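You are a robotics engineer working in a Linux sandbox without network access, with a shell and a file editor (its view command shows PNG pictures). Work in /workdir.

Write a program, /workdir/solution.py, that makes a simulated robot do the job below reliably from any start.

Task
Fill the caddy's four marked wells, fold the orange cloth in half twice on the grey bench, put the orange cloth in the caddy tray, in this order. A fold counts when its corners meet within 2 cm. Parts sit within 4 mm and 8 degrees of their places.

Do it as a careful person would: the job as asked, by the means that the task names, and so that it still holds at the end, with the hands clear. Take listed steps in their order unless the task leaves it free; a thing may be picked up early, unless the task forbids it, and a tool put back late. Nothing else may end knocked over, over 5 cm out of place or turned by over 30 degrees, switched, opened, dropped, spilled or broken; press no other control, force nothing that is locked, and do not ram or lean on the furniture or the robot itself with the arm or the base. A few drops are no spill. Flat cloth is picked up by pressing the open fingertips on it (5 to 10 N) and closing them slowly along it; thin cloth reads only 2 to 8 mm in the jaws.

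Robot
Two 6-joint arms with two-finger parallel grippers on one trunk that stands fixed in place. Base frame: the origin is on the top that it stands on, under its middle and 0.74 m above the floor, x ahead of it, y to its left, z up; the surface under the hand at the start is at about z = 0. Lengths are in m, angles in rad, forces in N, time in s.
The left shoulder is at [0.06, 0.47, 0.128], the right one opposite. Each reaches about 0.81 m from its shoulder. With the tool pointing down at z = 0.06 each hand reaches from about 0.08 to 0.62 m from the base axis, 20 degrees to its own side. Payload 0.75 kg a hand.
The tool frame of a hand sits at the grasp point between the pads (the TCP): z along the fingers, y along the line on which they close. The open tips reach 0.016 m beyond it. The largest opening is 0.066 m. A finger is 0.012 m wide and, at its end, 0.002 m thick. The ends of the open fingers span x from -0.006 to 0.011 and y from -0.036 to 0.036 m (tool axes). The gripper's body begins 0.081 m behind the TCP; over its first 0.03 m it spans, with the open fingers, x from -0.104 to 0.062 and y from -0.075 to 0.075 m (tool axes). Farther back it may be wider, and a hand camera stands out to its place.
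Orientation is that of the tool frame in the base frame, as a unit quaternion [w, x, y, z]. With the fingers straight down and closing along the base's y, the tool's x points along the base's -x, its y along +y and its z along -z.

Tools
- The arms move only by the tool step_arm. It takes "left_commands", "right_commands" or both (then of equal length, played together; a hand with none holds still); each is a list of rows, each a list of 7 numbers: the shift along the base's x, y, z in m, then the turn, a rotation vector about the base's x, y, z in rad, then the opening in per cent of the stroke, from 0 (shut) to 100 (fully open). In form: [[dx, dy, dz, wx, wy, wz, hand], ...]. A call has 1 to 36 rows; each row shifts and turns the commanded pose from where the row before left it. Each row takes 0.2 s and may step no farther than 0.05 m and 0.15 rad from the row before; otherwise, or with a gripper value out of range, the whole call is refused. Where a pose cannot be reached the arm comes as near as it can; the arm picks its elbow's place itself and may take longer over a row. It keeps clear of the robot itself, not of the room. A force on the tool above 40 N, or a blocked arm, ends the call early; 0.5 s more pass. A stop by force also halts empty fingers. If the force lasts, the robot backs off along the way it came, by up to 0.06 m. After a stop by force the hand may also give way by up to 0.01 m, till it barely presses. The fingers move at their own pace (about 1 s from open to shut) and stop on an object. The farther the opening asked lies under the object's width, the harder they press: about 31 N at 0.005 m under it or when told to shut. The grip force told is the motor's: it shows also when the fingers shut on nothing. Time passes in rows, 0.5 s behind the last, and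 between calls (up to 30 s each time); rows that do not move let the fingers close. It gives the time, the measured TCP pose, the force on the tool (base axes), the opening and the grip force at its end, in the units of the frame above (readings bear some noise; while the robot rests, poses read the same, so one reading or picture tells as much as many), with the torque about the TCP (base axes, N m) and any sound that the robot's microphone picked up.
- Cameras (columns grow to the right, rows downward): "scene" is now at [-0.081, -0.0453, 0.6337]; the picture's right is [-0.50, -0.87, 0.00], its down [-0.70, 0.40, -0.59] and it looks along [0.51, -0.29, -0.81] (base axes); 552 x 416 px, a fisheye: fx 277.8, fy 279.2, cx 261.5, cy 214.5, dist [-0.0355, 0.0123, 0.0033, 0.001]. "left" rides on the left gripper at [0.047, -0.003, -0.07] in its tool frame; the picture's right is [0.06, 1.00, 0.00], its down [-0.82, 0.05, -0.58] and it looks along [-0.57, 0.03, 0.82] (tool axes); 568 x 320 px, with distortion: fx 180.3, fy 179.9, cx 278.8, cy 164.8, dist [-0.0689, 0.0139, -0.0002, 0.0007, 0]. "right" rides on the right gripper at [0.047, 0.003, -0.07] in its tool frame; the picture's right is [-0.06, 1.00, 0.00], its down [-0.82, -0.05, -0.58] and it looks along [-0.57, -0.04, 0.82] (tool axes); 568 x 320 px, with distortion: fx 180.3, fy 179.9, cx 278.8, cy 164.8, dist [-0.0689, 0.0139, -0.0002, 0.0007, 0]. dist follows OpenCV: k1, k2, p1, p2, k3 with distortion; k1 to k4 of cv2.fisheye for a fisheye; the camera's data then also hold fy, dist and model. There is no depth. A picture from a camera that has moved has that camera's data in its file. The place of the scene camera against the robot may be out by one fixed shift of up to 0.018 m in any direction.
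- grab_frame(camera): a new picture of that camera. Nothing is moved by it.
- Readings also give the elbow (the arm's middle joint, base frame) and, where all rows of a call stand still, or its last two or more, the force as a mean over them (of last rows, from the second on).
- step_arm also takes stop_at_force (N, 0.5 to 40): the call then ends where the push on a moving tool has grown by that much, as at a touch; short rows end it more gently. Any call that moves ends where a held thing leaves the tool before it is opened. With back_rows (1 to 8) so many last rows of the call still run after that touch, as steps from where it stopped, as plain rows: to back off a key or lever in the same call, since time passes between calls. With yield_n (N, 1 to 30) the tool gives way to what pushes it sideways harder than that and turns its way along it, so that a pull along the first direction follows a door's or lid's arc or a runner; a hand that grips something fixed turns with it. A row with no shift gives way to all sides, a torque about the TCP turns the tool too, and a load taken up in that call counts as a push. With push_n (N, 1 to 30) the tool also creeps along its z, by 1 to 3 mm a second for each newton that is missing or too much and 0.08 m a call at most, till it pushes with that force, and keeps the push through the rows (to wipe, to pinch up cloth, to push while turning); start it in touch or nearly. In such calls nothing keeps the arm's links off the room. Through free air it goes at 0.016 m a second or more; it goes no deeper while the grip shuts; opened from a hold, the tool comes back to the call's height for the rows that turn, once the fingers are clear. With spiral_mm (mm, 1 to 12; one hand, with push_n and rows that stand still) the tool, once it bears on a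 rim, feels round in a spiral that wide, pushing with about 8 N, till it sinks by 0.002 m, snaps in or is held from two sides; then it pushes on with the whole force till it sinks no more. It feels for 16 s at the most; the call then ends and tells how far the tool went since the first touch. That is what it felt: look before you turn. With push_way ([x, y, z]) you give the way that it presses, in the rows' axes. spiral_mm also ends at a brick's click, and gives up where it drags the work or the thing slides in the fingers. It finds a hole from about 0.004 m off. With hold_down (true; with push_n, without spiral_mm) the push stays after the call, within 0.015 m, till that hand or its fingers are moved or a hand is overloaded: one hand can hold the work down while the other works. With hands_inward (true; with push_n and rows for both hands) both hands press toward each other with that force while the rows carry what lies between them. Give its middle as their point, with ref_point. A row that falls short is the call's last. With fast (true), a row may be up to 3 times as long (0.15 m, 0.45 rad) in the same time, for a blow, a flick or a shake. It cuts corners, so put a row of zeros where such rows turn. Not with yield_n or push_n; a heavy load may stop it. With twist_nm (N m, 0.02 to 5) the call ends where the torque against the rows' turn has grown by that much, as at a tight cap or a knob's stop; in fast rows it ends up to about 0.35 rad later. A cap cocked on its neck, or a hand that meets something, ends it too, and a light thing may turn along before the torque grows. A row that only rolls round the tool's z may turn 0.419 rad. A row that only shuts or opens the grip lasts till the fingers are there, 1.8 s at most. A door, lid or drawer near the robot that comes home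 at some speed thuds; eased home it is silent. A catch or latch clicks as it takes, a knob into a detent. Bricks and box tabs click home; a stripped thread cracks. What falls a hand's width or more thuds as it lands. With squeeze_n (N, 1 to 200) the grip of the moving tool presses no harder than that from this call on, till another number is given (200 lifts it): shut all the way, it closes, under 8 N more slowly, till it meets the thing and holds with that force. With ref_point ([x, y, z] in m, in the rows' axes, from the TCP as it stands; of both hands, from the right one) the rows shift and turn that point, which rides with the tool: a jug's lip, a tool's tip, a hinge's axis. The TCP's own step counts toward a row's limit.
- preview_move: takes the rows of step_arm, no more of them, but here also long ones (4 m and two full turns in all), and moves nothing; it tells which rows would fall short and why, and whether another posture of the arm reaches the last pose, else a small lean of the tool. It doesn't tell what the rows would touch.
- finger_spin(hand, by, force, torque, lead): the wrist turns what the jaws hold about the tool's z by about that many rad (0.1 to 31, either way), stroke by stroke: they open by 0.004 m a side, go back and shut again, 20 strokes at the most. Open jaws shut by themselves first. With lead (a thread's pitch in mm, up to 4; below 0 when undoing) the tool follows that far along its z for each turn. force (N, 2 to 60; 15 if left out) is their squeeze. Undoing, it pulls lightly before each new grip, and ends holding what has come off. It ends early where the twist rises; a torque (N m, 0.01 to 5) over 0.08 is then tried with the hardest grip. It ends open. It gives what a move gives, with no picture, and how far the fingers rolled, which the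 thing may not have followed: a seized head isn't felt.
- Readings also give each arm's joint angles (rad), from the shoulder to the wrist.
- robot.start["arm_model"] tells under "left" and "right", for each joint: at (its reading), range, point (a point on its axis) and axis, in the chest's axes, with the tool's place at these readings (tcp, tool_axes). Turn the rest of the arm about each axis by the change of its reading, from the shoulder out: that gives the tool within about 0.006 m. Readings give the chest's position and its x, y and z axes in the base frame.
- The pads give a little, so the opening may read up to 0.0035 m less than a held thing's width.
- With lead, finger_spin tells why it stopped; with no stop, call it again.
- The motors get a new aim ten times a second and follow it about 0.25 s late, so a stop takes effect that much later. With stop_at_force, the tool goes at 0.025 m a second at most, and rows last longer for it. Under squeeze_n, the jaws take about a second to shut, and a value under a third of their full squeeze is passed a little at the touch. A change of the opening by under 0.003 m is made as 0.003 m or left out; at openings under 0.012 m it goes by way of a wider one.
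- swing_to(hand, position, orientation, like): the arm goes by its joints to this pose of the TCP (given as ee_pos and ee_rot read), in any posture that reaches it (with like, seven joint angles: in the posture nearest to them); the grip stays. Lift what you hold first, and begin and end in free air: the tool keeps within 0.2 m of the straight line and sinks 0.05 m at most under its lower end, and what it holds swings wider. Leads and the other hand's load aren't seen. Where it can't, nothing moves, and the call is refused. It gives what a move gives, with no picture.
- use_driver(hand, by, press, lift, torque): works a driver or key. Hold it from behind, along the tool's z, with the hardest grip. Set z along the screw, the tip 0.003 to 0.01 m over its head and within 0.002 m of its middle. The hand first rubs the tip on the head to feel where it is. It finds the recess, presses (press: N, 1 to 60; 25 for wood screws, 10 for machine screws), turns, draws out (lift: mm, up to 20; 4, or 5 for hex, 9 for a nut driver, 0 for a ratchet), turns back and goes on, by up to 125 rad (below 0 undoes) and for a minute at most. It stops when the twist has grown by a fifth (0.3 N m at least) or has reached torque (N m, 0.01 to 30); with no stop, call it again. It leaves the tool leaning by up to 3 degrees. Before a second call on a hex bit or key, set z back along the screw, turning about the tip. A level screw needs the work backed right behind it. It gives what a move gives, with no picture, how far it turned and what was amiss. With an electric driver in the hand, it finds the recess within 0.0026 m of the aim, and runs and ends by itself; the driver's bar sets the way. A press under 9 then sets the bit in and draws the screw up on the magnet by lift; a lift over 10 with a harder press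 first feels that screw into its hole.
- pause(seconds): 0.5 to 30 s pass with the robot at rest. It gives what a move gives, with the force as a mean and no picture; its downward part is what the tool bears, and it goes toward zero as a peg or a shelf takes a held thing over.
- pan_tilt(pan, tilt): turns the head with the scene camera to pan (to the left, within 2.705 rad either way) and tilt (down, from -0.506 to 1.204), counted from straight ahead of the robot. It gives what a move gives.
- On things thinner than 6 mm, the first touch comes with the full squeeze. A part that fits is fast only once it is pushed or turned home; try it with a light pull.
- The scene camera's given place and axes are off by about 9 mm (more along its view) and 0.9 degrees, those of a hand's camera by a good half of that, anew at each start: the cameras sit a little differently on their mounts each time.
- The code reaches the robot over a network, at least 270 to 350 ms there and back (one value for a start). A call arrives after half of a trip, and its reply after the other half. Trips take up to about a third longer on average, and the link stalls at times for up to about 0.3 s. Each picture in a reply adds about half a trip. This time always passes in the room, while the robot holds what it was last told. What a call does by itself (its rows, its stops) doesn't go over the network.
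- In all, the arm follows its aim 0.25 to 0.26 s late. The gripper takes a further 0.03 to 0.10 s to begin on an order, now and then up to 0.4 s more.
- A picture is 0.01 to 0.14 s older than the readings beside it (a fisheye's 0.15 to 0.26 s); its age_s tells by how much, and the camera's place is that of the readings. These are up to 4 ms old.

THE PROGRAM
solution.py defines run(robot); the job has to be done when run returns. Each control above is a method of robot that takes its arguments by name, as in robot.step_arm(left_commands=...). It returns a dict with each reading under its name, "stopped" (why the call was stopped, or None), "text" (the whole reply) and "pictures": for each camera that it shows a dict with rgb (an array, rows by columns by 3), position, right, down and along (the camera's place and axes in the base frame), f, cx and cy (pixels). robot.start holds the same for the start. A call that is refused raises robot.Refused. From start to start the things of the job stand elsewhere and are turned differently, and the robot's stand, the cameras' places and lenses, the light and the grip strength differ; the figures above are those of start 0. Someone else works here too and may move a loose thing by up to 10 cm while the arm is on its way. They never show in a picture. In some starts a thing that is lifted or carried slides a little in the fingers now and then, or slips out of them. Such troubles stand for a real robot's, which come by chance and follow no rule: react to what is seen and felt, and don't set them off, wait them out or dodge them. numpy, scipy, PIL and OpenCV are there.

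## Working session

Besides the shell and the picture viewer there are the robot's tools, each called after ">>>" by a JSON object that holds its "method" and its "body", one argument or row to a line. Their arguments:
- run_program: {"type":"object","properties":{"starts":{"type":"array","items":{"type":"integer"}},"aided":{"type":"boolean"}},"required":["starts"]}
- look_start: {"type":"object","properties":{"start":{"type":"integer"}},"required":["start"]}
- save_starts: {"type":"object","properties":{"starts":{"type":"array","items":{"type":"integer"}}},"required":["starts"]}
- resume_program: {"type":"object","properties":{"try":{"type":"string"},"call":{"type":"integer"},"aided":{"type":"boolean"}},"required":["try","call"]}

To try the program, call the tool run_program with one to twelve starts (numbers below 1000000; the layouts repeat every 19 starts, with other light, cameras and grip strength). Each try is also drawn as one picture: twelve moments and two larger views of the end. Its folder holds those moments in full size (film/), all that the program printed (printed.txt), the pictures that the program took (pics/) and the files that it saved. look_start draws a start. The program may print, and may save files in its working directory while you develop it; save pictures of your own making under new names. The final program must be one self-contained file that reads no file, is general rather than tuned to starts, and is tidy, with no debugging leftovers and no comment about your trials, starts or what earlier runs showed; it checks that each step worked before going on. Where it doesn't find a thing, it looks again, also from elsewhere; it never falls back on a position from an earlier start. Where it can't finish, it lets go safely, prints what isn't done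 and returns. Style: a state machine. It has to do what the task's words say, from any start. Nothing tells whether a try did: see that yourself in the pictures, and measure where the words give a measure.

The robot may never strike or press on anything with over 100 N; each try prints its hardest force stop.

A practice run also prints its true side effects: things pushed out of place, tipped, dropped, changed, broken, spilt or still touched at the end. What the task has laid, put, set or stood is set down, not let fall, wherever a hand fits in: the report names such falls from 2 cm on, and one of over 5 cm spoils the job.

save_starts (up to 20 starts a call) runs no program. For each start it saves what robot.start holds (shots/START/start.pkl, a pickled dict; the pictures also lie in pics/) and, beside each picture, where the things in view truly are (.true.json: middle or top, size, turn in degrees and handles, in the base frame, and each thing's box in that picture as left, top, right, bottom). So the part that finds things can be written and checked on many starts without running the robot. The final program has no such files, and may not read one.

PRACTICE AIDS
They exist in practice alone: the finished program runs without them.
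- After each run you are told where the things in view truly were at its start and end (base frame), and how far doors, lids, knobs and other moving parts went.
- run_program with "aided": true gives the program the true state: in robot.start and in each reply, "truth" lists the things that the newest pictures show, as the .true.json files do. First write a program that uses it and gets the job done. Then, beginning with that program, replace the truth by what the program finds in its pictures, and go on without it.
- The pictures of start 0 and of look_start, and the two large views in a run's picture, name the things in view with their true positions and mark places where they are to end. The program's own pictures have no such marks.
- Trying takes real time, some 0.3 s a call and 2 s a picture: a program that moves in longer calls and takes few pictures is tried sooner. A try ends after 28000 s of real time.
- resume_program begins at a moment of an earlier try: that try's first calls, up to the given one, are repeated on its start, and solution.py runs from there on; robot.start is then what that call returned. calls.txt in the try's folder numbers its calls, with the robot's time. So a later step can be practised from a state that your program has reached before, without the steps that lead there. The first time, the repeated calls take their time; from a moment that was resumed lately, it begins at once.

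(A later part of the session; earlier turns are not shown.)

>>> {"method": "run_program", "body": {
  "starts": [0,1,2,3,4,5,6,8,12,14,15,17],
  "aided": true
}}

```text
start 0: the program ran to its end; ended at 897 s after 476 calls; force stops 0; side effects: none; picture: runs/039_start0/film.png
truly, at the start (base frame, m): teal caddy middle [0.366, -0.29, 0.014], turned 100.0 degrees; small spray bottle middle [0.309, -0.127, 0.05], turned 103.0 degrees; lens brush middle [0.147, -0.05, 0.048], turned -56.0 degrees; swab tube middle [0.412, -0.039, 0.04], turned 85.0 degrees; air duster can middle [0.234, -0.057, 0.05], turned -129.0 degrees; orange cloth middle [0.376, 0.066, 0.02], its own corners [[0.321, 0.141, 0.009], [0.358, 0.075, 0.003], [0.33, 0.041, 0.01], [0.476, 0.121, 0.001]], 26% lying open; grey bench top [0.341, -0.125, 0.0], turned -90.0 degrees; caddy tray top [0.393, -0.285, 0.004], turned 100.0 degrees; grey panel meter middle [0.406, -0.46, 0.021], turned -90.0 degrees; white panel meter middle [0.326, -0.46, 0.021], turned -90.0 degrees; black panel meter middle [0.246, -0.46, 0.021], turned -90.0 degrees; red mushroom head middle [0.364, -0.538, 0.013], turned -90.0 degrees; black pointer knob middle [0.298, -0.538, 0.01], turned -90.0 degrees; yellow stop collar middle [0.441, -0.543, 0.005], turned -90.0 degrees; blue pointer knob middle [0.237, -0.538, 0.01], turned -90.0 degrees; yellow patch lead middle [0.326, 0.334, 0.003]
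truly, at the end (base frame, m): teal caddy middle [0.366, -0.29, 0.014], turned 100.0 degrees; small spray bottle middle [0.283, -0.379, 0.054], turned 116.0 degrees; lens brush middle [0.273, -0.333, 0.052], turned -58.0 degrees; swab tube middle [0.265, -0.286, 0.044], turned 50.0 degrees; air duster can middle [0.258, -0.234, 0.054], turned 167.0 degrees; orange cloth middle [0.389, -0.312, 0.012], its own corners [[0.305, -0.286, 0.019], [0.309, -0.255, 0.02], [0.31, -0.314, 0.011], [0.321, -0.264, 0.005]], 26% lying open; grey bench top [0.341, -0.125, 0.0], turned -90.0 degrees; caddy tray top [0.393, -0.285, 0.004], turned 100.0 degrees; black panel meter middle [0.246, -0.46, 0.021], turned -90.0 degrees; white panel meter middle [0.326, -0.46, 0.021], turned -90.0 degrees; purple network plug middle [0.217, 0.469, 0.007], turned 0.0 degrees; blue pointer knob middle [0.237, -0.538, 0.01], turned -90.0 degrees; purple network plug middle [0.259, 0.469, 0.007], turned 0.0 degrees; green network plug middle [0.217, 0.551, 0.007], turned 180.0 degrees; black pointer knob middle [0.298, -0.538, 0.01], turned -90.0 degrees; green network plug middle [0.259, 0.551, 0.007], turned 180.0 degrees

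start 1: the program ran to its end; ended at 555 s after 281 calls; force stops 0; side effects: none; picture: runs/039_start1/film.png
truly, at the start (base frame, m): teal caddy middle [0.331, -0.209, 0.014], turned -90.0 degrees; small spray bottle middle [0.506, -0.073, 0.05], turned 97.0 degrees; lens brush middle [0.165, 0.079, 0.048], turned -91.0 degrees; swab tube middle [0.363, 0.021, 0.04], turned -113.0 degrees; air duster can middle [0.18, -0.006, 0.05], turned 16.0 degrees; orange cloth middle [0.342, 0.165, 0.018], its own corners [[0.298, 0.245, 0.008], [0.333, 0.169, 0.001], [0.292, 0.124, 0.022], [0.395, 0.254, 0.001]], 27% lying open; grey bench top [0.341, -0.025, 0.0], turned -90.0 degrees; caddy tray top [0.303, -0.209, 0.004], turned -90.0 degrees; white panel meter middle [0.326, -0.36, 0.021], turned -90.0 degrees; black panel meter middle [0.246, -0.36, 0.021], turned -90.0 degrees; grey panel meter middle [0.406, -0.36, 0.021], turned -90.0 degrees; red mushroom head middle [0.364, -0.438, 0.013], turned -90.0 degrees; black pointer knob middle [0.298, -0.438, 0.01], turned -90.0 degrees; blue pointer knob middle [0.237, -0.438, 0.01], turned -90.0 degrees; yellow stop collar middle [0.441, -0.443, 0.005], turned -90.0 degrees; yellow patch lead middle [0.326, 0.434, 0.003]
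truly, at the end (base frame, m): teal caddy middle [0.331, -0.209, 0.014], turned -90.0 degrees; small spray bottle middle [0.43, -0.135, 0.054], turned 131.0 degrees; lens brush middle [0.43, -0.184, 0.052], turned -42.0 degrees; swab tube middle [0.429, -0.23, 0.044], turned -161.0 degrees; air duster can middle [0.429, -0.282, 0.054], turned 1.0 degrees; orange cloth middle [0.297, -0.231, 0.013], its own corners [[0.243, -0.179, 0.005], [0.247, -0.186, 0.007], [0.237, -0.146, 0.024], [0.246, -0.161, 0.008]], 25% lying open; grey bench top [0.341, -0.025, 0.0], turned -90.0 degrees; caddy tray top [0.303, -0.209, 0.004], turned -90.0 degrees; blue pointer knob middle [0.237, -0.438, 0.01], turned -90.0 degrees; black pointer knob middle [0.298, -0.438, 0.01], turned -90.0 degrees; black panel meter middle [0.246, -0.36, 0.021], turned -90.0 degrees; purple patch lead middle [0.238, 0.434, 0.003]; purple network plug middle [0.217, 0.569, 0.007], turned 0.0 degrees; red mushroom head middle [0.364, -0.438, 0.013], turned -90.0 degrees; white panel meter middle [0.326, -0.36, 0.021], turned -90.0 degrees; purple network plug middle [0.259, 0.569, 0.007], turned 0.0 degrees

start 2: the program ran to its end; ended at 479 s after 250 calls; force stops 0; side effects: none; picture: runs/039_start2/film.png
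truly, at the start (base frame, m): teal caddy middle [0.348, -0.215, 0.014], turned -91.0 degrees; small spray bottle middle [0.213, 0.121, 0.05], turned -128.0 degrees; lens brush middle [0.494, -0.028, 0.048], turned 159.0 degrees; swab tube middle [0.298, -0.034, 0.04], turned 46.0 degrees; air duster can middle [0.218, -0.021, 0.05], turned -30.0 degrees; orange cloth middle [0.363, 0.215, 0.019], its own corners [[0.291, 0.273, 0.012], [0.35, 0.22, 0.001], [0.323, 0.176, 0.025], [0.419, 0.305, 0.001]], 29% lying open; grey bench top [0.341, -0.025, 0.0], turned -90.0 degrees; caddy tray top [0.321, -0.214, 0.004], turned -91.0 degrees; white panel meter middle [0.326, -0.36, 0.021], turned -90.0 degrees; black panel meter middle [0.246, -0.36, 0.021], turned -90.0 degrees; grey panel meter middle [0.406, -0.36, 0.021], turned -90.0 degrees; yellow patch lead middle [0.325, 0.434, 0.003]; red mushroom head middle [0.364, -0.438, 0.013], turned -90.0 degrees; black pointer knob middle [0.298, -0.438, 0.01], turned -90.0 degrees; purple patch lead middle [0.237, 0.434, 0.003]; blue pointer knob middle [0.237, -0.438, 0.01], turned -90.0 degrees
truly, at the end (base frame, m): teal caddy middle [0.348, -0.215, 0.014], turned -91.0 degrees; small spray bottle middle [0.448, -0.142, 0.054], turned -131.0 degrees; lens brush middle [0.447, -0.191, 0.052], turned 160.0 degrees; swab tube middle [0.447, -0.236, 0.044], turned 27.0 degrees; air duster can middle [0.446, -0.288, 0.054], turned -42.0 degrees; orange cloth middle [0.319, -0.253, 0.012], its own corners [[0.282, -0.176, 0.018], [0.269, -0.208, 0.028], [0.267, -0.169, 0.007], [0.265, -0.182, 0.008]], 24% lying open; grey bench top [0.341, -0.025, 0.0], turned -90.0 degrees; caddy tray top [0.321, -0.214, 0.004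], turned -91.0 degrees; blue pointer knob middle [0.237, -0.438, 0.01], turned -90.0 degrees; black pointer knob middle [0.298, -0.438, 0.01], turned -90.0 degrees; black panel meter middle [0.246, -0.36, 0.021], turned -90.0 degrees; purple patch lead middle [0.237, 0.434, 0.003]; purple network plug middle [0.217, 0.57, 0.007], turned 0.0 degrees; red mushroom head middle [0.364, -0.438, 0.013], turned -90.0 degrees; white panel meter middle [0.326, -0.36, 0.021], turned -90.0 degrees; purple network plug middle [0.259, 0.57, 0.007], turned 0.0 degrees

start 3: the program ran to its end; ended at 575 s after 296 calls; force stops 0; side effects: none; picture: runs/039_start3/film.png
truly, at the start (base frame, m): teal caddy middle [0.516, -0.179, 0.014], turned 108.0 degrees; small spray bottle middle [0.201, -0.143, 0.05], turned -166.0 degrees; lens brush middle [0.18, -0.049, 0.048], turned 2.0 degrees; swab tube middle [0.533, -0.012, 0.04], turned 11.0 degrees; air duster can middle [0.358, 0.005, 0.05], turned -92.0 degrees; orange cloth middle [0.323, 0.14, 0.02], its own corners [[0.249, 0.206, 0.016], [0.293, 0.138, 0.003], [0.28, 0.088, 0.001], [0.392, 0.219, 0.001]], 27% lying open; grey bench top [0.341, -0.025, 0.0], turned -90.0 degrees; caddy tray top [0.542, -0.171, 0.004], turned 108.0 degrees; grey panel meter middle [0.406, -0.36, 0.021], turned -90.0 degrees; white panel meter middle [0.326, -0.36, 0.021], turned -90.0 degrees; black panel meter middle [0.246, -0.36, 0.021], turned -90.0 degrees; red mushroom head middle [0.364, -0.438, 0.013], turned -90.0 degrees; black pointer knob middle [0.298, -0.438, 0.01], turned -90.0 degrees; yellow stop collar middle [0.441, -0.443, 0.005], turned -90.0 degrees; blue pointer knob middle [0.237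, -0.438, 0.01], turned -90.0 degrees; yellow patch lead middle [0.325, 0.434, 0.003]
truly, at the end (base frame, m): teal caddy middle [0.516, -0.179, 0.014], turned 108.0 degrees; small spray bottle middle [0.446, -0.28, 0.054], turned -163.0 degrees; lens brush middle [0.43, -0.232, 0.052], turned 13.0 degrees; swab tube middle [0.415, -0.188, 0.044], turned 53.0 degrees; air duster can middle [0.401, -0.139, 0.054], turned -154.0 degrees; orange cloth middle [0.534, -0.2, 0.011], its own corners [[0.446, -0.163, 0.005], [0.45, -0.17, 0.007], [0.455, -0.176, 0.024], [0.462, -0.197, 0.029]], 26% lying open; grey bench top [0.341, -0.025, 0.0], turned -90.0 degrees; caddy tray top [0.542, -0.171, 0.004], turned 108.0 degrees; purple network plug middle [0.217, 0.57, 0.007], turned 0.0 degrees; purple network plug middle [0.259, 0.57, 0.007], turned 0.0 degrees; purple patch lead middle [0.237, 0.434, 0.003]; blue pointer knob middle [0.237, -0.438, 0.01], turned -90.0 degrees; black pointer knob middle [0.298, -0.438, 0.01], turned -90.0 degrees; yellow network plug middle [0.305, 0.57, 0.007], turned 0.0 degrees; black panel meter middle [0.246, -0.36, 0.021], turned -90.0 degrees; red mushroom head middle [0.364, -0.438, 0.013], turned -90.0 degrees

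start 4: the program ran to its end; ended at 1061 s after 572 calls; force stops 0; side effects: none; picture: runs/039_start4/film.png
truly, at the start (base frame, m): teal caddy middle [0.451, -0.165, 0.014], turned -95.0 degrees; small spray bottle middle [0.354, 0.017, 0.05], turned -80.0 degrees; lens brush middle [0.122, 0.057, 0.048], turned -86.0 degrees; swab tube middle [0.27, -0.082, 0.04], turned 108.0 degrees; air duster can middle [0.193, -0.052, 0.05], turned -31.0 degrees; orange cloth middle [0.366, 0.173, 0.019], its own corners [[0.302, 0.259, 0.037], [0.348, 0.176, 0.001], [0.317, 0.125, 0.022], [0.415, 0.273, 0.001]], 30% lying open; grey bench top [0.341, -0.025, 0.0], turned -90.0 degrees; caddy tray top [0.423, -0.163, 0.004], turned -95.0 degrees; white panel meter middle [0.326, -0.36, 0.021], turned -90.0 degrees; black panel meter middle [0.246, -0.36, 0.021], turned -90.0 degrees; grey panel meter middle [0.406, -0.36, 0.021], turned -90.0 degrees; yellow patch lead middle [0.326, 0.434, 0.003]; red mushroom head middle [0.364, -0.438, 0.013], turned -90.0 degrees; black pointer knob middle [0.298, -0.438, 0.01], turned -90.0 degrees; purple patch lead middle [0.238, 0.434, 0.003]; blue pointer knob middle [0.237, -0.438, 0.01], turned -90.0 degrees
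truly, at the end (base frame, m): teal caddy middle [0.448, -0.166, 0.014], turned -96.0 degrees; small spray bottle middle [0.553, -0.101, 0.054], turned -114.0 degrees; lens brush middle [0.55, -0.15, 0.052], turned -137.0 degrees; swab tube middle [0.544, -0.196, 0.044], turned 57.0 degrees; air duster can middle [0.538, -0.247, 0.054], turned -44.0 degrees; orange cloth middle [0.212, 0.127, 0.01], its own corners [[0.266, 0.176, 0.015], [0.295, 0.128, 0.006], [0.291, 0.183, 0.019], [0.241, 0.198, 0.012]], 26% lying open; grey bench top [0.341, -0.025, 0.0], turned -90.0 degrees; caddy tray top [0.421, -0.163, 0.004], turned -96.0 degrees; blue pointer knob middle [0.237, -0.438, 0.01], turned -90.0 degrees; black pointer knob middle [0.298, -0.438, 0.01], turned -90.0 degrees; black panel meter middle [0.246, -0.36, 0.021], turned -90.0 degrees; white panel meter middle [0.326, -0.36, 0.021], turned -90.0 degrees; red mushroom head middle [0.364, -0.438, 0.013], turned -90.0 degrees; grey panel meter middle [0.406, -0.36, 0.021], turned -90.0 degrees; yellow stop collar middle [0.441, -0.443, 0.005], turned -90.0 degrees; purple patch lead middle [0.238, 0.434, 0.003]

start 5: the program ran to its end; ended at 566 s after 301 calls; force stops 0; side effects: none; picture: runs/039_start5/film.png
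truly, at the start (base frame, m): teal caddy middle [0.449, -0.206, 0.014], turned -92.0 degrees; small spray bottle middle [0.387, -0.007, 0.05], turned 25.0 degrees; lens brush middle [0.494, -0.052, 0.048], turned 148.0 degrees; swab tube middle [0.448, 0.084, 0.04], turned 126.0 degrees; air duster can middle [0.182, -0.18, 0.05], turned -43.0 degrees; orange cloth middle [0.29, 0.153, 0.018], its own corners [[0.251, 0.25, 0.025], [0.272, 0.165, 0.001], [0.245, 0.1, 0.018], [0.325, 0.253, 0.001]], 28% lying open; grey bench top [0.341, -0.025, 0.0], turned -90.0 degrees; caddy tray top [0.422, -0.205, 0.004], turned -92.0 degrees; white panel meter middle [0.326, -0.36, 0.021], turned -90.0 degrees; black panel meter middle [0.246, -0.36, 0.021], turned -90.0 degrees; grey panel meter middle [0.406, -0.36, 0.021], turned -90.0 degrees; black pointer knob middle [0.298, -0.438, 0.01], turned -90.0 degrees; red mushroom head middle [0.364, -0.438, 0.013], turned -90.0 degrees; blue pointer knob middle [0.237, -0.438, 0.01], turned -90.0 degrees; yellow patch lead middle [0.325, 0.434, 0.003]; purple patch lead middle [0.237, 0.434, 0.003]
truly, at the end (base frame, m): teal caddy middle [0.45, -0.206, 0.014], turned -92.0 degrees; small spray bottle middle [0.55, -0.135, 0.054], turned -7.0 degrees; lens brush middle [0.549, -0.185, 0.052], turned 168.0 degrees; swab tube middle [0.548, -0.23, 0.044], turned 107.0 degrees; air duster can middle [0.544, -0.282, 0.054], turned -55.0 degrees; orange cloth middle [0.421, -0.225, 0.012], its own corners [[0.359, -0.158, 0.012], [0.368, -0.185, 0.023], [0.352, -0.154, 0.01], [0.354, -0.172, 0.008]], 25% lying open; grey bench top [0.341, -0.025, 0.0], turned -90.0 degrees; caddy tray top [0.422, -0.205, 0.004], turned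 -92.0 degrees; blue pointer knob middle [0.237, -0.438, 0.01], turned -90.0 degrees; black pointer knob middle [0.298, -0.438, 0.01], turned -90.0 degrees; purple patch lead middle [0.237, 0.434, 0.003]; purple network plug middle [0.217, 0.57, 0.007], turned 0.0 degrees; black panel meter middle [0.246, -0.36, 0.021], turned -90.0 degrees; purple network plug middle [0.259, 0.57, 0.007], turned 0.0 degrees; red mushroom head middle [0.364, -0.438, 0.013], turned -90.0 degrees; white panel meter middle [0.326, -0.36, 0.021], turned -90.0 degrees

start 6: the program ran to its end; ended at 491 s after 257 calls; force stops 0; side effects: none; picture: runs/039_start6/film.png
truly, at the start (base frame, m): teal caddy middle [0.351, -0.202, 0.014], turned -87.0 degrees; small spray bottle middle [0.246, 0.113, 0.05], turned -42.0 degrees; lens brush middle [0.192, -0.036, 0.048], turned 141.0 degrees; swab tube middle [0.257, 0.042, 0.04], turned 126.0 degrees; air duster can middle [0.351, -0.013, 0.05], turned -143.0 degrees; orange cloth middle [0.371, 0.163, 0.02], its own corners [[0.313, 0.24, 0.009], [0.35, 0.162, 0.001], [0.325, 0.119, 0.01], [0.447, 0.228, 0.001]], 27% lying open; grey bench top [0.341, -0.025, 0.0], turned -90.0 degrees; caddy tray top [0.323, -0.204, 0.004], turned -87.0 degrees; grey panel meter middle [0.406, -0.36, 0.021], turned -90.0 degrees; white panel meter middle [0.326, -0.36, 0.021], turned -90.0 degrees; black panel meter middle [0.246, -0.36, 0.021], turned -90.0 degrees; red mushroom head middle [0.364, -0.438, 0.013], turned -90.0 degrees; black pointer knob middle [0.298, -0.438, 0.01], turned -90.0 degrees; yellow stop collar middle [0.441, -0.443, 0.005], turned -90.0 degrees; blue pointer knob middle [0.237, -0.438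, 0.01], turned -90.0 degrees; yellow patch lead middle [0.326, 0.434, 0.003]
truly, at the end (base frame, m): teal caddy middle [0.351, -0.202, 0.014], turned -87.0 degrees; small spray bottle middle [0.445, -0.123, 0.054], turned -83.0 degrees; lens brush middle [0.449, -0.173, 0.052], turned 141.0 degrees; swab tube middle [0.451, -0.217, 0.044], turned 114.0 degrees; air duster can middle [0.453, -0.271, 0.054], turned -139.0 degrees; orange cloth middle [0.326, -0.229, 0.011], its own corners [[0.258, -0.169, 0.012], [0.255, -0.194, 0.018], [0.246, -0.172, 0.006], [0.25, -0.187, 0.007]], 25% lying open; grey bench top [0.341, -0.025, 0.0], turned -90.0 degrees; caddy tray top [0.323, -0.204, 0.004], turned -87.0 degrees; blue pointer knob middle [0.237, -0.438, 0.01], turned -90.0 degrees; black pointer knob middle [0.298, -0.438, 0.01], turned -90.0 degrees; black panel meter middle [0.246, -0.36, 0.021], turned -90.0 degrees; red mushroom head middle [0.364, -0.438, 0.013], turned -90.0 degrees; white panel meter middle [0.326, -0.36, 0.021], turned -90.0 degrees; purple network plug middle [0.217, 0.569, 0.007], turned 0.0 degrees; purple patch lead middle [0.238, 0.434, 0.003]; purple network plug middle [0.259, 0.569, 0.007], turned 0.0 degrees

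start 8: the program ran to its end; ended at 548 s after 279 calls; force stops 0; side effects: none; picture: runs/039_start8/film.png
truly, at the start (base frame, m): teal caddy middle [0.395, -0.206, 0.014], turned -97.0 degrees; small spray bottle middle [0.299, -0.041, 0.05], turned 88.0 degrees; lens brush middle [0.39, 0.0, 0.048], turned -51.0 degrees; swab tube middle [0.166, 0.062, 0.04], turned -85.0 degrees; air duster can middle [0.127, -0.084, 0.05], turned -85.0 degrees; orange cloth middle [0.338, 0.104, 0.019], its own corners [[0.278, 0.169, 0.011], [0.325, 0.106, 0.003], [0.297, 0.051, 0.008], [0.402, 0.195, 0.001]], 28% lying open; grey bench top [0.341, -0.025, 0.0], turned -90.0 degrees; caddy tray top [0.368, -0.203, 0.004], turned -97.0 degrees; white panel meter middle [0.326, -0.36, 0.021], turned -90.0 degrees; black panel meter middle [0.246, -0.36, 0.021], turned -90.0 degrees; grey panel meter middle [0.406, -0.36, 0.021], turned -90.0 degrees; yellow patch lead middle [0.325, 0.434, 0.003]; red mushroom head middle [0.364, -0.438, 0.013], turned -90.0 degrees; purple patch lead middle [0.237, 0.434, 0.003]; black pointer knob middle [0.298, -0.438, 0.01], turned -90.0 degrees; blue pointer knob middle [0.237, -0.438, 0.01], turned -90.0 degrees
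truly, at the end (base frame, m): teal caddy middle [0.392, -0.207, 0.014], turned -98.0 degrees; small spray bottle middle [0.499, -0.147, 0.054], turned 41.0 degrees; lens brush middle [0.494, -0.196, 0.052], turned -85.0 degrees; swab tube middle [0.487, -0.241, 0.044], turned -120.0 degrees; air duster can middle [0.479, -0.292, 0.054], turned -108.0 degrees; orange cloth middle [0.366, -0.221, 0.01], its own corners [[0.311, -0.141, 0.022], [0.331, -0.172, 0.033], [0.312, -0.15, 0.008], [0.326, -0.155, 0.006]], 26% lying open; grey bench top [0.341, -0.025, 0.0], turned -90.0 degrees; caddy tray top [0.365, -0.203, 0.004], turned -98.0 degrees; blue pointer knob middle [0.237, -0.438, 0.01], turned -90.0 degrees; black pointer knob middle [0.298, -0.438, 0.01], turned -90.0 degrees; black panel meter middle [0.246, -0.36, 0.021], turned -90.0 degrees; purple network plug middle [0.217, 0.57, 0.007], turned 0.0 degrees; purple patch lead middle [0.237, 0.434, 0.003]; purple network plug middle [0.259, 0.57, 0.007], turned 0.0 degrees; red mushroom head middle [0.364, -0.438, 0.013], turned -90.0 degrees; white panel meter middle [0.326, -0.36, 0.021], turned -90.0 degrees

start 12: the program ran to its end; ended at 1061 s after 513 calls; force stops 1, the hardest at 40 N; side effects: none; picture: runs/039_start12/film.png
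truly, at the start (base frame, m): teal caddy middle [0.333, -0.15, 0.014], turned -88.0 degrees; small spray bottle middle [0.425, 0.03, 0.05], turned 118.0 degrees; lens brush middle [0.367, 0.043, 0.048], turned 144.0 degrees; swab tube middle [0.267, 0.153, 0.04], turned 179.0 degrees; air duster can middle [0.295, 0.084, 0.05], turned 105.0 degrees; orange cloth middle [0.363, 0.211, 0.019], its own corners [[0.293, 0.271, 0.013], [0.349, 0.213, 0.001], [0.311, 0.169, 0.011], [0.437, 0.275, 0.003]], 24% lying open; grey bench top [0.341, 0.025, 0.0], turned -90.0 degrees; caddy tray top [0.305, -0.151, 0.004], turned -88.0 degrees; black panel meter middle [0.246, -0.31, 0.021], turned -90.0 degrees; white panel meter middle [0.326, -0.31, 0.021], turned -90.0 degrees; grey panel meter middle [0.406, -0.31, 0.021], turned -90.0 degrees; yellow patch lead middle [0.325, 0.484, 0.003]; purple patch lead middle [0.237, 0.484, 0.003]; black pointer knob middle [0.298, -0.388, 0.01], turned -90.0 degrees; blue pointer knob middle [0.237, -0.388, 0.01], turned -90.0 degrees; red mushroom head middle [0.364, -0.388, 0.013], turned -90.0 degrees
truly, at the end (base frame, m): teal caddy middle [0.333, -0.15, 0.014], turned -88.0 degrees; small spray bottle middle [0.43, -0.072, 0.054], turned 100.0 degrees; lens brush middle [0.43, -0.123, 0.052], turned 166.0 degrees; swab tube middle [0.433, -0.168, 0.044], turned 144.0 degrees; air duster can middle [0.435, -0.22, 0.054], turned 115.0 degrees; orange cloth middle [0.349, 0.127, 0.004], its own corners [[0.277, -0.007, 0.004], [0.303, -0.007, 0.004], [0.292, 0.259, 0.02], [0.298, 0.267, 0.006]], 47% lying open; grey bench top [0.341, 0.025, 0.0], turned -90.0 degrees; caddy tray top [0.306, -0.151, 0.004], turned -88.0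 degrees; yellow patch lead middle [0.325, 0.484, 0.003]; purple patch lead middle [0.237, 0.484, 0.003]; white panel meter middle [0.326, -0.31, 0.021], turned -90.0 degrees; black panel meter middle [0.246, -0.31, 0.021], turned -90.0 degrees; grey panel meter middle [0.406, -0.31, 0.021], turned -90.0 degrees; yellow network plug middle [0.305, 0.62, 0.007], turned 0.0 degrees; purple network plug middle [0.259, 0.62, 0.007], turned 0.0 degrees; yellow network plug middle [0.347, 0.62, 0.007], turned 0.0 degrees

start 14: the program ran to its end; ended at 1055 s after 516 calls; force stops 1, the hardest at 40 N; side effects: none; picture: runs/039_start14/film.png
truly, at the start (base frame, m): teal caddy middle [0.295, -0.151, 0.014], turned -90.0 degrees; small spray bottle middle [0.337, 0.062, 0.05], turned -97.0 degrees; lens brush middle [0.397, 0.099, 0.048], turned -120.0 degrees; swab tube middle [0.52, -0.001, 0.04], turned 117.0 degrees; air duster can middle [0.23, 0.008, 0.05], turned 141.0 degrees; orange cloth middle [0.381, 0.261, 0.02], its own corners [[0.3, 0.298, 0.019], [0.354, 0.262, 0.003], [0.353, 0.197, 0.015], [0.416, 0.362, 0.001]], 28% lying open; grey bench top [0.341, 0.025, 0.0], turned -90.0 degrees; caddy tray top [0.267, -0.151, 0.004], turned -90.0 degrees; white panel meter middle [0.326, -0.31, 0.021], turned -90.0 degrees; grey panel meter middle [0.406, -0.31, 0.021], turned -90.0 degrees; black panel meter middle [0.246, -0.31, 0.021], turned -90.0 degrees; red mushroom head middle [0.364, -0.388, 0.013], turned -90.0 degrees; black pointer knob middle [0.298, -0.388, 0.01], turned -90.0 degrees; blue pointer knob middle [0.237, -0.388, 0.01], turned -90.0 degrees; yellow stop collar middle [0.441, -0.393, 0.005],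 turned -90.0 degrees; yellow patch lead middle [0.326, 0.484, 0.003]
truly, at the end (base frame, m): teal caddy middle [0.291, -0.153, 0.014], turned -91.0 degrees; small spray bottle middle [0.391, -0.08, 0.054], turned -160.0 degrees; lens brush middle [0.39, -0.13, 0.052], turned -158.0 degrees; swab tube middle [0.388, -0.175, 0.044], turned 44.0 degrees; air duster can middle [0.388, -0.227, 0.054], turned 139.0 degrees; orange cloth middle [0.487, 0.132, 0.009], its own corners [[0.605, 0.189, 0.001], [0.368, 0.128, 0.01], [0.417, 0.016, 0.004], [0.635, 0.131, 0.007]], 40% lying open; grey bench top [0.341, 0.025, 0.0], turned -90.0 degrees; caddy tray top [0.264, -0.153, 0.004], turned -91.0 degrees; blue pointer knob middle [0.237, -0.388, 0.01], turned -90.0 degrees; black pointer knob middle [0.298, -0.388, 0.01], turned -90.0 degrees; red mushroom head middle [0.364, -0.388, 0.013], turned -90.0 degrees; black panel meter middle [0.246, -0.31, 0.021], turned -90.0 degrees; white panel meter middle [0.326, -0.31, 0.021], turned -90.0 degrees; grey panel meter middle [0.406, -0.31, 0.021], turned -90.0 degrees; yellow stop collar middle [0.441, -0.393, 0.005], turned -90.0 degrees; leaflet middle [0.595, -0.6, 0.133], turned -90.0 degrees

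start 15: the program ran to its end; ended at 918 s after 465 calls; force stops 0; side effects: kit cloth is still touched; picture: runs/039_start15/film.png
truly, at the start (base frame, m): teal caddy middle [0.395, -0.271, 0.014], turned -77.0 degrees; small spray bottle middle [0.394, -0.099, 0.05], turned 68.0 degrees; lens brush middle [0.18, -0.262, 0.048], turned 64.0 degrees; swab tube middle [0.214, -0.124, 0.04], turned 91.0 degrees; air duster can middle [0.206, -0.189, 0.05], turned 176.0 degrees; orange cloth middle [0.371, 0.09, 0.018], its own corners [[0.28, 0.131, 0.017], [0.322, 0.093, 0.001], [0.361, 0.042, 0.017], [0.425, 0.198, 0.001]], 32% lying open; grey bench top [0.341, -0.125, 0.0], turned -90.0 degrees; caddy tray top [0.368, -0.277, 0.004], turned -77.0 degrees; yellow network plug middle [0.347, 0.469, 0.007], turned 0.0 degrees; yellow network plug middle [0.305, 0.469, 0.007], turned 0.0 degrees; red network plug middle [0.347, 0.551, 0.007], turned -180.0 degrees; patch chart middle [0.615, 0.51, 0.133], turned -90.0 degrees; red network plug middle [0.305, 0.551, 0.007], turned -180.0 degrees; white panel meter middle [0.326, -0.46, 0.021], turned -90.0 degrees; purple network plug middle [0.259, 0.469, 0.007], turned 0.0 degrees; black panel meter middle [0.246, -0.46, 0.021], turned -90.0 degrees
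truly, at the end (base frame, m): teal caddy middle [0.395, -0.271, 0.014], turned -77.0 degrees; small spray bottle middle [0.475, -0.176, 0.054], turned 55.0 degrees; lens brush middle [0.486, -0.223, 0.052], turned 81.0 degrees; swab tube middle [0.496, -0.268, 0.044], turned 109.0 degrees; air duster can middle [0.507, -0.318, 0.054], turned -169.0 degrees; orange cloth middle [0.252, 0.006, 0.012], its own corners [[0.395, 0.066, 0.001], [0.174, 0.027, 0.051], [0.135, 0.048, 0.065], [0.367, -0.048, 0.017]], 41% lying open; grey bench top [0.341, -0.125, 0.0], turned -90.0 degrees; caddy tray top [0.368, -0.277, 0.004], turned -77.0 degrees; black panel meter middle [0.246, -0.46, 0.021], turned -90.0 degrees; white panel meter middle [0.326, -0.46, 0.021], turned -90.0 degrees; blue pointer knob middle [0.237, -0.538, 0.01], turned -90.0 degrees; black pointer knob middle [0.298, -0.538, 0.01], turned -90.0 degrees; red mushroom head middle [0.364, -0.538, 0.013], turned -90.0 degrees; grey panel meter middle [0.406, -0.46, 0.021], turned -90.0 degrees; purple patch lead middle [0.238, 0.334, 0.003]; yellow stop collar middle [0.441, -0.543, 0.005], turned -90.0 degrees

start 17: the program ran to its end; ended at 1016 s after 541 calls; force stops 0; side effects: none; picture: runs/039_start17/film.png
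truly, at the start (base frame, m): teal caddy middle [0.307, -0.144, 0.014], turned -79.0 degrees; small spray bottle middle [0.519, -0.038, 0.05], turned -24.0 degrees; lens brush middle [0.255, 0.113, 0.048], turned 115.0 degrees; swab tube middle [0.304, 0.053, 0.04], turned -46.0 degrees; air duster can middle [0.209, 0.048, 0.05], turned 170.0 degrees; orange cloth middle [0.393, 0.251, 0.02], its own corners [[0.309, 0.291, 0.01], [0.362, 0.243, 0.001], [0.367, 0.22, 0.011], [0.486, 0.321, 0.001]], 27% lying open; grey bench top [0.341, 0.025, 0.0], turned -90.0 degrees; caddy tray top [0.28, -0.149, 0.004], turned -79.0 degrees; white panel meter middle [0.326, -0.31, 0.021], turned -90.0 degrees; black panel meter middle [0.246, -0.31, 0.021], turned -90.0 degrees; grey panel meter middle [0.406, -0.31, 0.021], turned -90.0 degrees; red mushroom head middle [0.364, -0.388, 0.013], turned -90.0 degrees; black pointer knob middle [0.298, -0.388, 0.01], turned -90.0 degrees; yellow patch lead middle [0.326, 0.484, 0.003]; blue pointer knob middle [0.237, -0.388, 0.01], turned -90.0 degrees; purple patch lead middle [0.238, 0.484, 0.003]
truly, at the end (base frame, m): teal caddy middle [0.307, -0.144, 0.014], turned -79.0 degrees; small spray bottle middle [0.389, -0.051, 0.054], turned -27.0 degrees; lens brush middle [0.399, -0.101, 0.052], turned 93.0 degrees; swab tube middle [0.408, -0.146, 0.044], turned -47.0 degrees; air duster can middle [0.418, -0.197, 0.054], turned 169.0 degrees; orange cloth middle [0.242, 0.179, 0.01], its own corners [[0.292, 0.327, 0.012], [0.295, 0.276, 0.001], [0.241, 0.034, 0.001], [0.291, 0.079, 0.02]], 41% lying open; grey bench top [0.341, 0.025, 0.0], turned -90.0 degrees; caddy tray top [0.28, -0.15, 0.004], turned -79.0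 degrees; purple patch lead middle [0.238, 0.484, 0.003]; yellow patch lead middle [0.326, 0.484, 0.003]; purple network plug middle [0.217, 0.619, 0.007], turned 0.0 degrees; purple network plug middle [0.259, 0.619, 0.007], turned 0.0 degrees; yellow network plug middle [0.305, 0.619, 0.007], turned 0.0 degrees; black panel meter middle [0.246, -0.31, 0.021], turned -90.0 degrees; yellow network plug middle [0.347, 0.619, 0.007], turned 0.0 degrees; white panel meter middle [0.326, -0.31, 0.021], turned -90.0 degrees
```

```bash
cd /workdir; python tmp/q.py 039
```

```text
--0: #109 A0.26 dragF #123 A0.66 dragN #137 A0.55 dragF #150 A0.87 #161 PINCH227 low277/0.9,0.8 #173 **FOLD1[18,27] #176 A0.53 turn-91[ #185 A0.51 [18,27] #198 PINCH94 bare0.02 low138/0.88,0.5 #208 **FOLD2[21,21,23,35,35,36] #211 A0.28 dragN #225 A0.29 #237 PINCH86 spread #250 A0.29 dragF #264 A0.29 #280 PINCH91 spread #292 A0.32 dragF #306 A0.31 dragN #317 A0.34 #328 PINCH190 spread #340 A0.36 dragF #354 A0.84 #365 PINCH230 spread #387 A0.87 #398 PINCH207 low260/0.11,0.45 #411 **FOLD1[13,23] #414 A0.49 turn-90[ #423 A0.49 [14,27] #435 PINCH70 bare0.08 low108/0.27,0.72 #448 **FOLD2[16,24,25,29,36,44] #451 A0.27 turn96[ #460 A0.28 [15,22,24,30,34,46] #460 CARRY #476 **END[21,29,30,31,51,59]
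--1: #108 A0.3 dragF #122 A0.43 dragN #136 A0.55 dragF #150 A0.59 #161 PINCH103 spread #173 A0.72 #184 PINCH237 low273/0.8,0.93 #196 **FOLD1[8,25] #199 A0.49 turn-87[ #208 A0.49 [9,25] #220 PINCH80 bare0.26 #221!!a layer of the cloth has stayed behind #231 A0.48 #243 PINCH69 bare0.0 low127/0.9,0.51 #253 **FOLD2[4,20,34,37,46,49] #256 A0.28 turn85[ #265 A0.29 [4,20,33,36,44,47] #265 CARRY #281 **END[8,18,23,25,38,44]
--2: #112 A0.32 dragF #126 A0.33 dragN #140 A0.61 #152 PINCH234 #152!!the cloth is not in the fingers #158 A0.6 #170 PINCH229 low249/0.75,0.21 low277/0.77,0.59 #187 **FOLD1[10,15] #190 A0.56 turn-91[ #199 A0.54 [11,15] #211 PINCH81 bare0.0 low118/0.93,0.51 #221 **FOLD2[14,22,23,31,37,40] #224 A0.28 turn91[ #233 A0.29 [14,21,22,31,39,41] #233 CARRY #250 **END[13,19,20,33,35,44]
--3: #182 A0.3 dragF #196 A0.6 dragN #210 A1.03 #221 PINCH241 low273/0.95,0.86 #232 **FOLD1[10,14] #235 A0.52 turn-94[ #244 A0.5 [9,14] #256 PINCH73 bare0.0 low144/0.96,0.61 #268 **FOLD2[5,16,17,18,25,29] #271 A0.27 turn99[ #280 A0.27 [5,15,17,19,27,31] #280 CARRY #296 **END[8,18,22,24,36,44]
--4: #164 A0.31 dragF #178 A0.52 dragN #192 A0.75 dragF #206 A0.81 #218 PINCH182 spread #230 A0.96 dragF #244 A0.97 #255 PINCH190 spread #267 A0.97 #273!!the cloth's corner is not where it was #277 A0.97 #280!!the cloth's corner is not where it was #284 A0.97 #295 PINCH197 low273/0.67,0.18 #309 **FOLD1[47,52] #312 A0.5 turn-90[ #321 A0.49 [48,50] #332 PINCH229 spread #355 A0.51 #366 PINCH210 low263/0.68,0.84 #379 **FOLD1[60,66] #382 A0.35 dragF #395 A0.72 #407 PINCH221 low275/0.78,0.16 #419 **FOLD1[36,46] #422 A0.5 #433 PINCH222 low263/0.75,0.58 #445 **FOLD1[46,58] #448 A0.35 #459 PINCH224 low275/0.85,0.78 #471 **FOLD1[21,34] #474 A0.45 turn-92[ #483 A0.47 [19,34] #495 PINCH62 bare0.09 low107/0.48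,0.78 #508 **FOLD2[23,24,42,44,51,64] #511 A0.29 dragN #524 A0.28 #536 PINCH89 spread #548 A0.25 dragF #562 A0.26 dragN
--5: #137 A0.29 dragF #151 A0.72 dragN #165 A0.59 dragF #179 A0.75 dragN #193 A0.67 #204 PINCH179 spread #217 A0.82 #228 PINCH230 low270/0.89,0.76 #239 **FOLD1[7,10] #242 A0.52 turn-90[ #251 A0.51 [6,8] #263 PINCH76 bare0.0 low140/0.78,0.58 #273 **FOLD2[5,19,21,22,22,22] #276 A0.27 turn77[ #285 A0.29 [6,19,22,22,22,23] #285 CARRY #301 **END[8,15,18,24,30,37]
--6: #122 A0.28 dragF #136 A0.53 dragN #150 A0.49 dragF #163 A0.7 #174 PINCH230 low281/0.94,0.85 #185 **FOLD1[10,14] #188 A0.49 turn-89[ #197 A0.48 [11,12] turn-6[ #206 A0.48 [11,12] #218 PINCH85 bare0.0 low135/0.9,0.64 #228 **FOLD2[9,17,24,25,25,29] #231 A0.26 turn81[ #240 A0.27 [8,16,23,24,24,29] #240 CARRY #257 **END[13,13,15,20,25,26]
--8: #165 A0.29 dragF #179 A0.79 dragN #193 A0.69 #205 PINCH224 low279/0.84,0.81 #217 **FOLD1[8,14] #220 A0.51 turn-92[ #229 A0.49 [8,14] #241 PINCH77 bare0.0 low144/0.25,0.69 #251 **FOLD2[14,25,27,28,29,33] #254 A0.27 turn78[ #263 A0.27 [14,21,29,29,34,36] #263 CARRY #279 **END[15,16,26,32,38,38]
--12: #161 A0.29 dragF #169!!stopped in row 4 (left hand): the force on the too #173 A0.29 dragN #187 A0.28 dragF #201 A0.69 dragN #215 A0.6 #226 PINCH225 low284/0.87,0.74 #239 **FOLD1[23,28] #242 A0.6 #254 PINCH232 spread #274 A0.62 #285 PINCH211 low245/0.32,0.8 low245/0.27,0.81 spread #307 A0.64 #319 PINCH227 low241/0.43,0.69 spread #341 A0.61 #352 PINCH213 #359!!the cloth is not in the fingers spread #370 A0.63 #381 PINCH214 spread #404 A1.04 #415 PINCH216 spread #437 A1.05 #448 PINCH230 #448!!the cloth is not in the fingers #454 A0.92 #466 PINCH227 spread #489 A0.98 #500 PINCH211 low288/0.87,0.88 #513 **FOLD1[17,25]
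--14: #198 A0.3 dragF #206!!stopped in row 4 (left hand): the force on the too #210 A0.3 dragN #224 A0.36 dragF #238 A0.69 #250 PINCH103 spread #262 A0.54 #273 PINCH192 spread #296 A0.6 dragF #310 A0.63 dragN #324 A0.58 #336 PINCH180 spread #349 A0.63 dragF #363 A0.77 dragN #374 A0.86 dragF #384 A0.85 dragN #398 A0.77 #412 PINCH173 spread #425 A0.81 #436 PINCH218 low246/0.77,0.22 #449 **FOLD1[11,28] #452 A0.38 #463 PINCH197 low269/0.78,0.53 #477 **FOLD1[43,45] #480 A0.32 #490 PINCH221 low248/0.35,0.05 #502 **FOLD1[] #505 A0.39 dragF
--15: #130 A0.33 dragF #144 A0.6 dragN #158 A0.93 #170 PINCH231 low257/0.94,0.16 low261/0.95,0.17 #188 **FOLD1[6,30] #191 A0.53 turn-92[ #200 A0.51 [7,30] #212 PINCH77 bare0.0 #216!!the cloth's corner is not where it was #226 A0.5 #238 PINCH66 bare0.0 #242!!the cloth's corner is not where it was #252 A0.49 #264 PINCH224 low254/0.49,0.72 low259/0.64,0.73 #280 **FOLD1[18,26] #283 A0.31 #295 PINCH241 spread #318 A0.54 #329 PINCH206 low273/0.6,0.34 #340 **FOLD1[34] #343 A0.41 dragF #354 A0.42 #368 PINCH183 spread #380 A0.46 #391 PINCH200 low222/0.09,0.52 low223/0.08,0.53 spread #413 A0.47 #424 PINCH206 low251/0.35,0.81 #440 **FOLD1[55] #443 A0.4 dragF #454 A0.41 dragN
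--17: #212 A0.29 dragF #226 A0.37 dragN #240 A0.56 #252 PINCH223 low253/0.81,0.31 low261/0.85,0.51 #268 **FOLD1[1,14] #271 A0.5 turn-100[ #280 A0.5 [1,13] turn-2[ #290 A0.5 [2,10] turn-4[ #300 A0.5 [1,12] #312 PINCH75 bare0.0 low144/0.82,0.78 #322 **FOLD2[1,22,58,58,61,61] #325 A0.22 dragF #339 A0.21 dragN #350 A0.21 #362 PINCH85 spread #374 A0.28 dragF #388 A0.49 dragN #402 A0.5 #414 PINCH216 low280/0.8,0.79 #427 **FOLD1[25,32] #430 A0.24 #441 PINCH221 low266/0.7,0.06 #452 **FOLD1[37,64] #455 A0.34 #466 PINCH218 low271/0.73,0.27 #477 **FOLD1[34,56] #480 A0.36 #491 PINCH212 low257/0.38,0.48 #504 **FOLD1[28,49] #507 A0.29 dragN #520 A0.29 #532 PINCH191 spread
```

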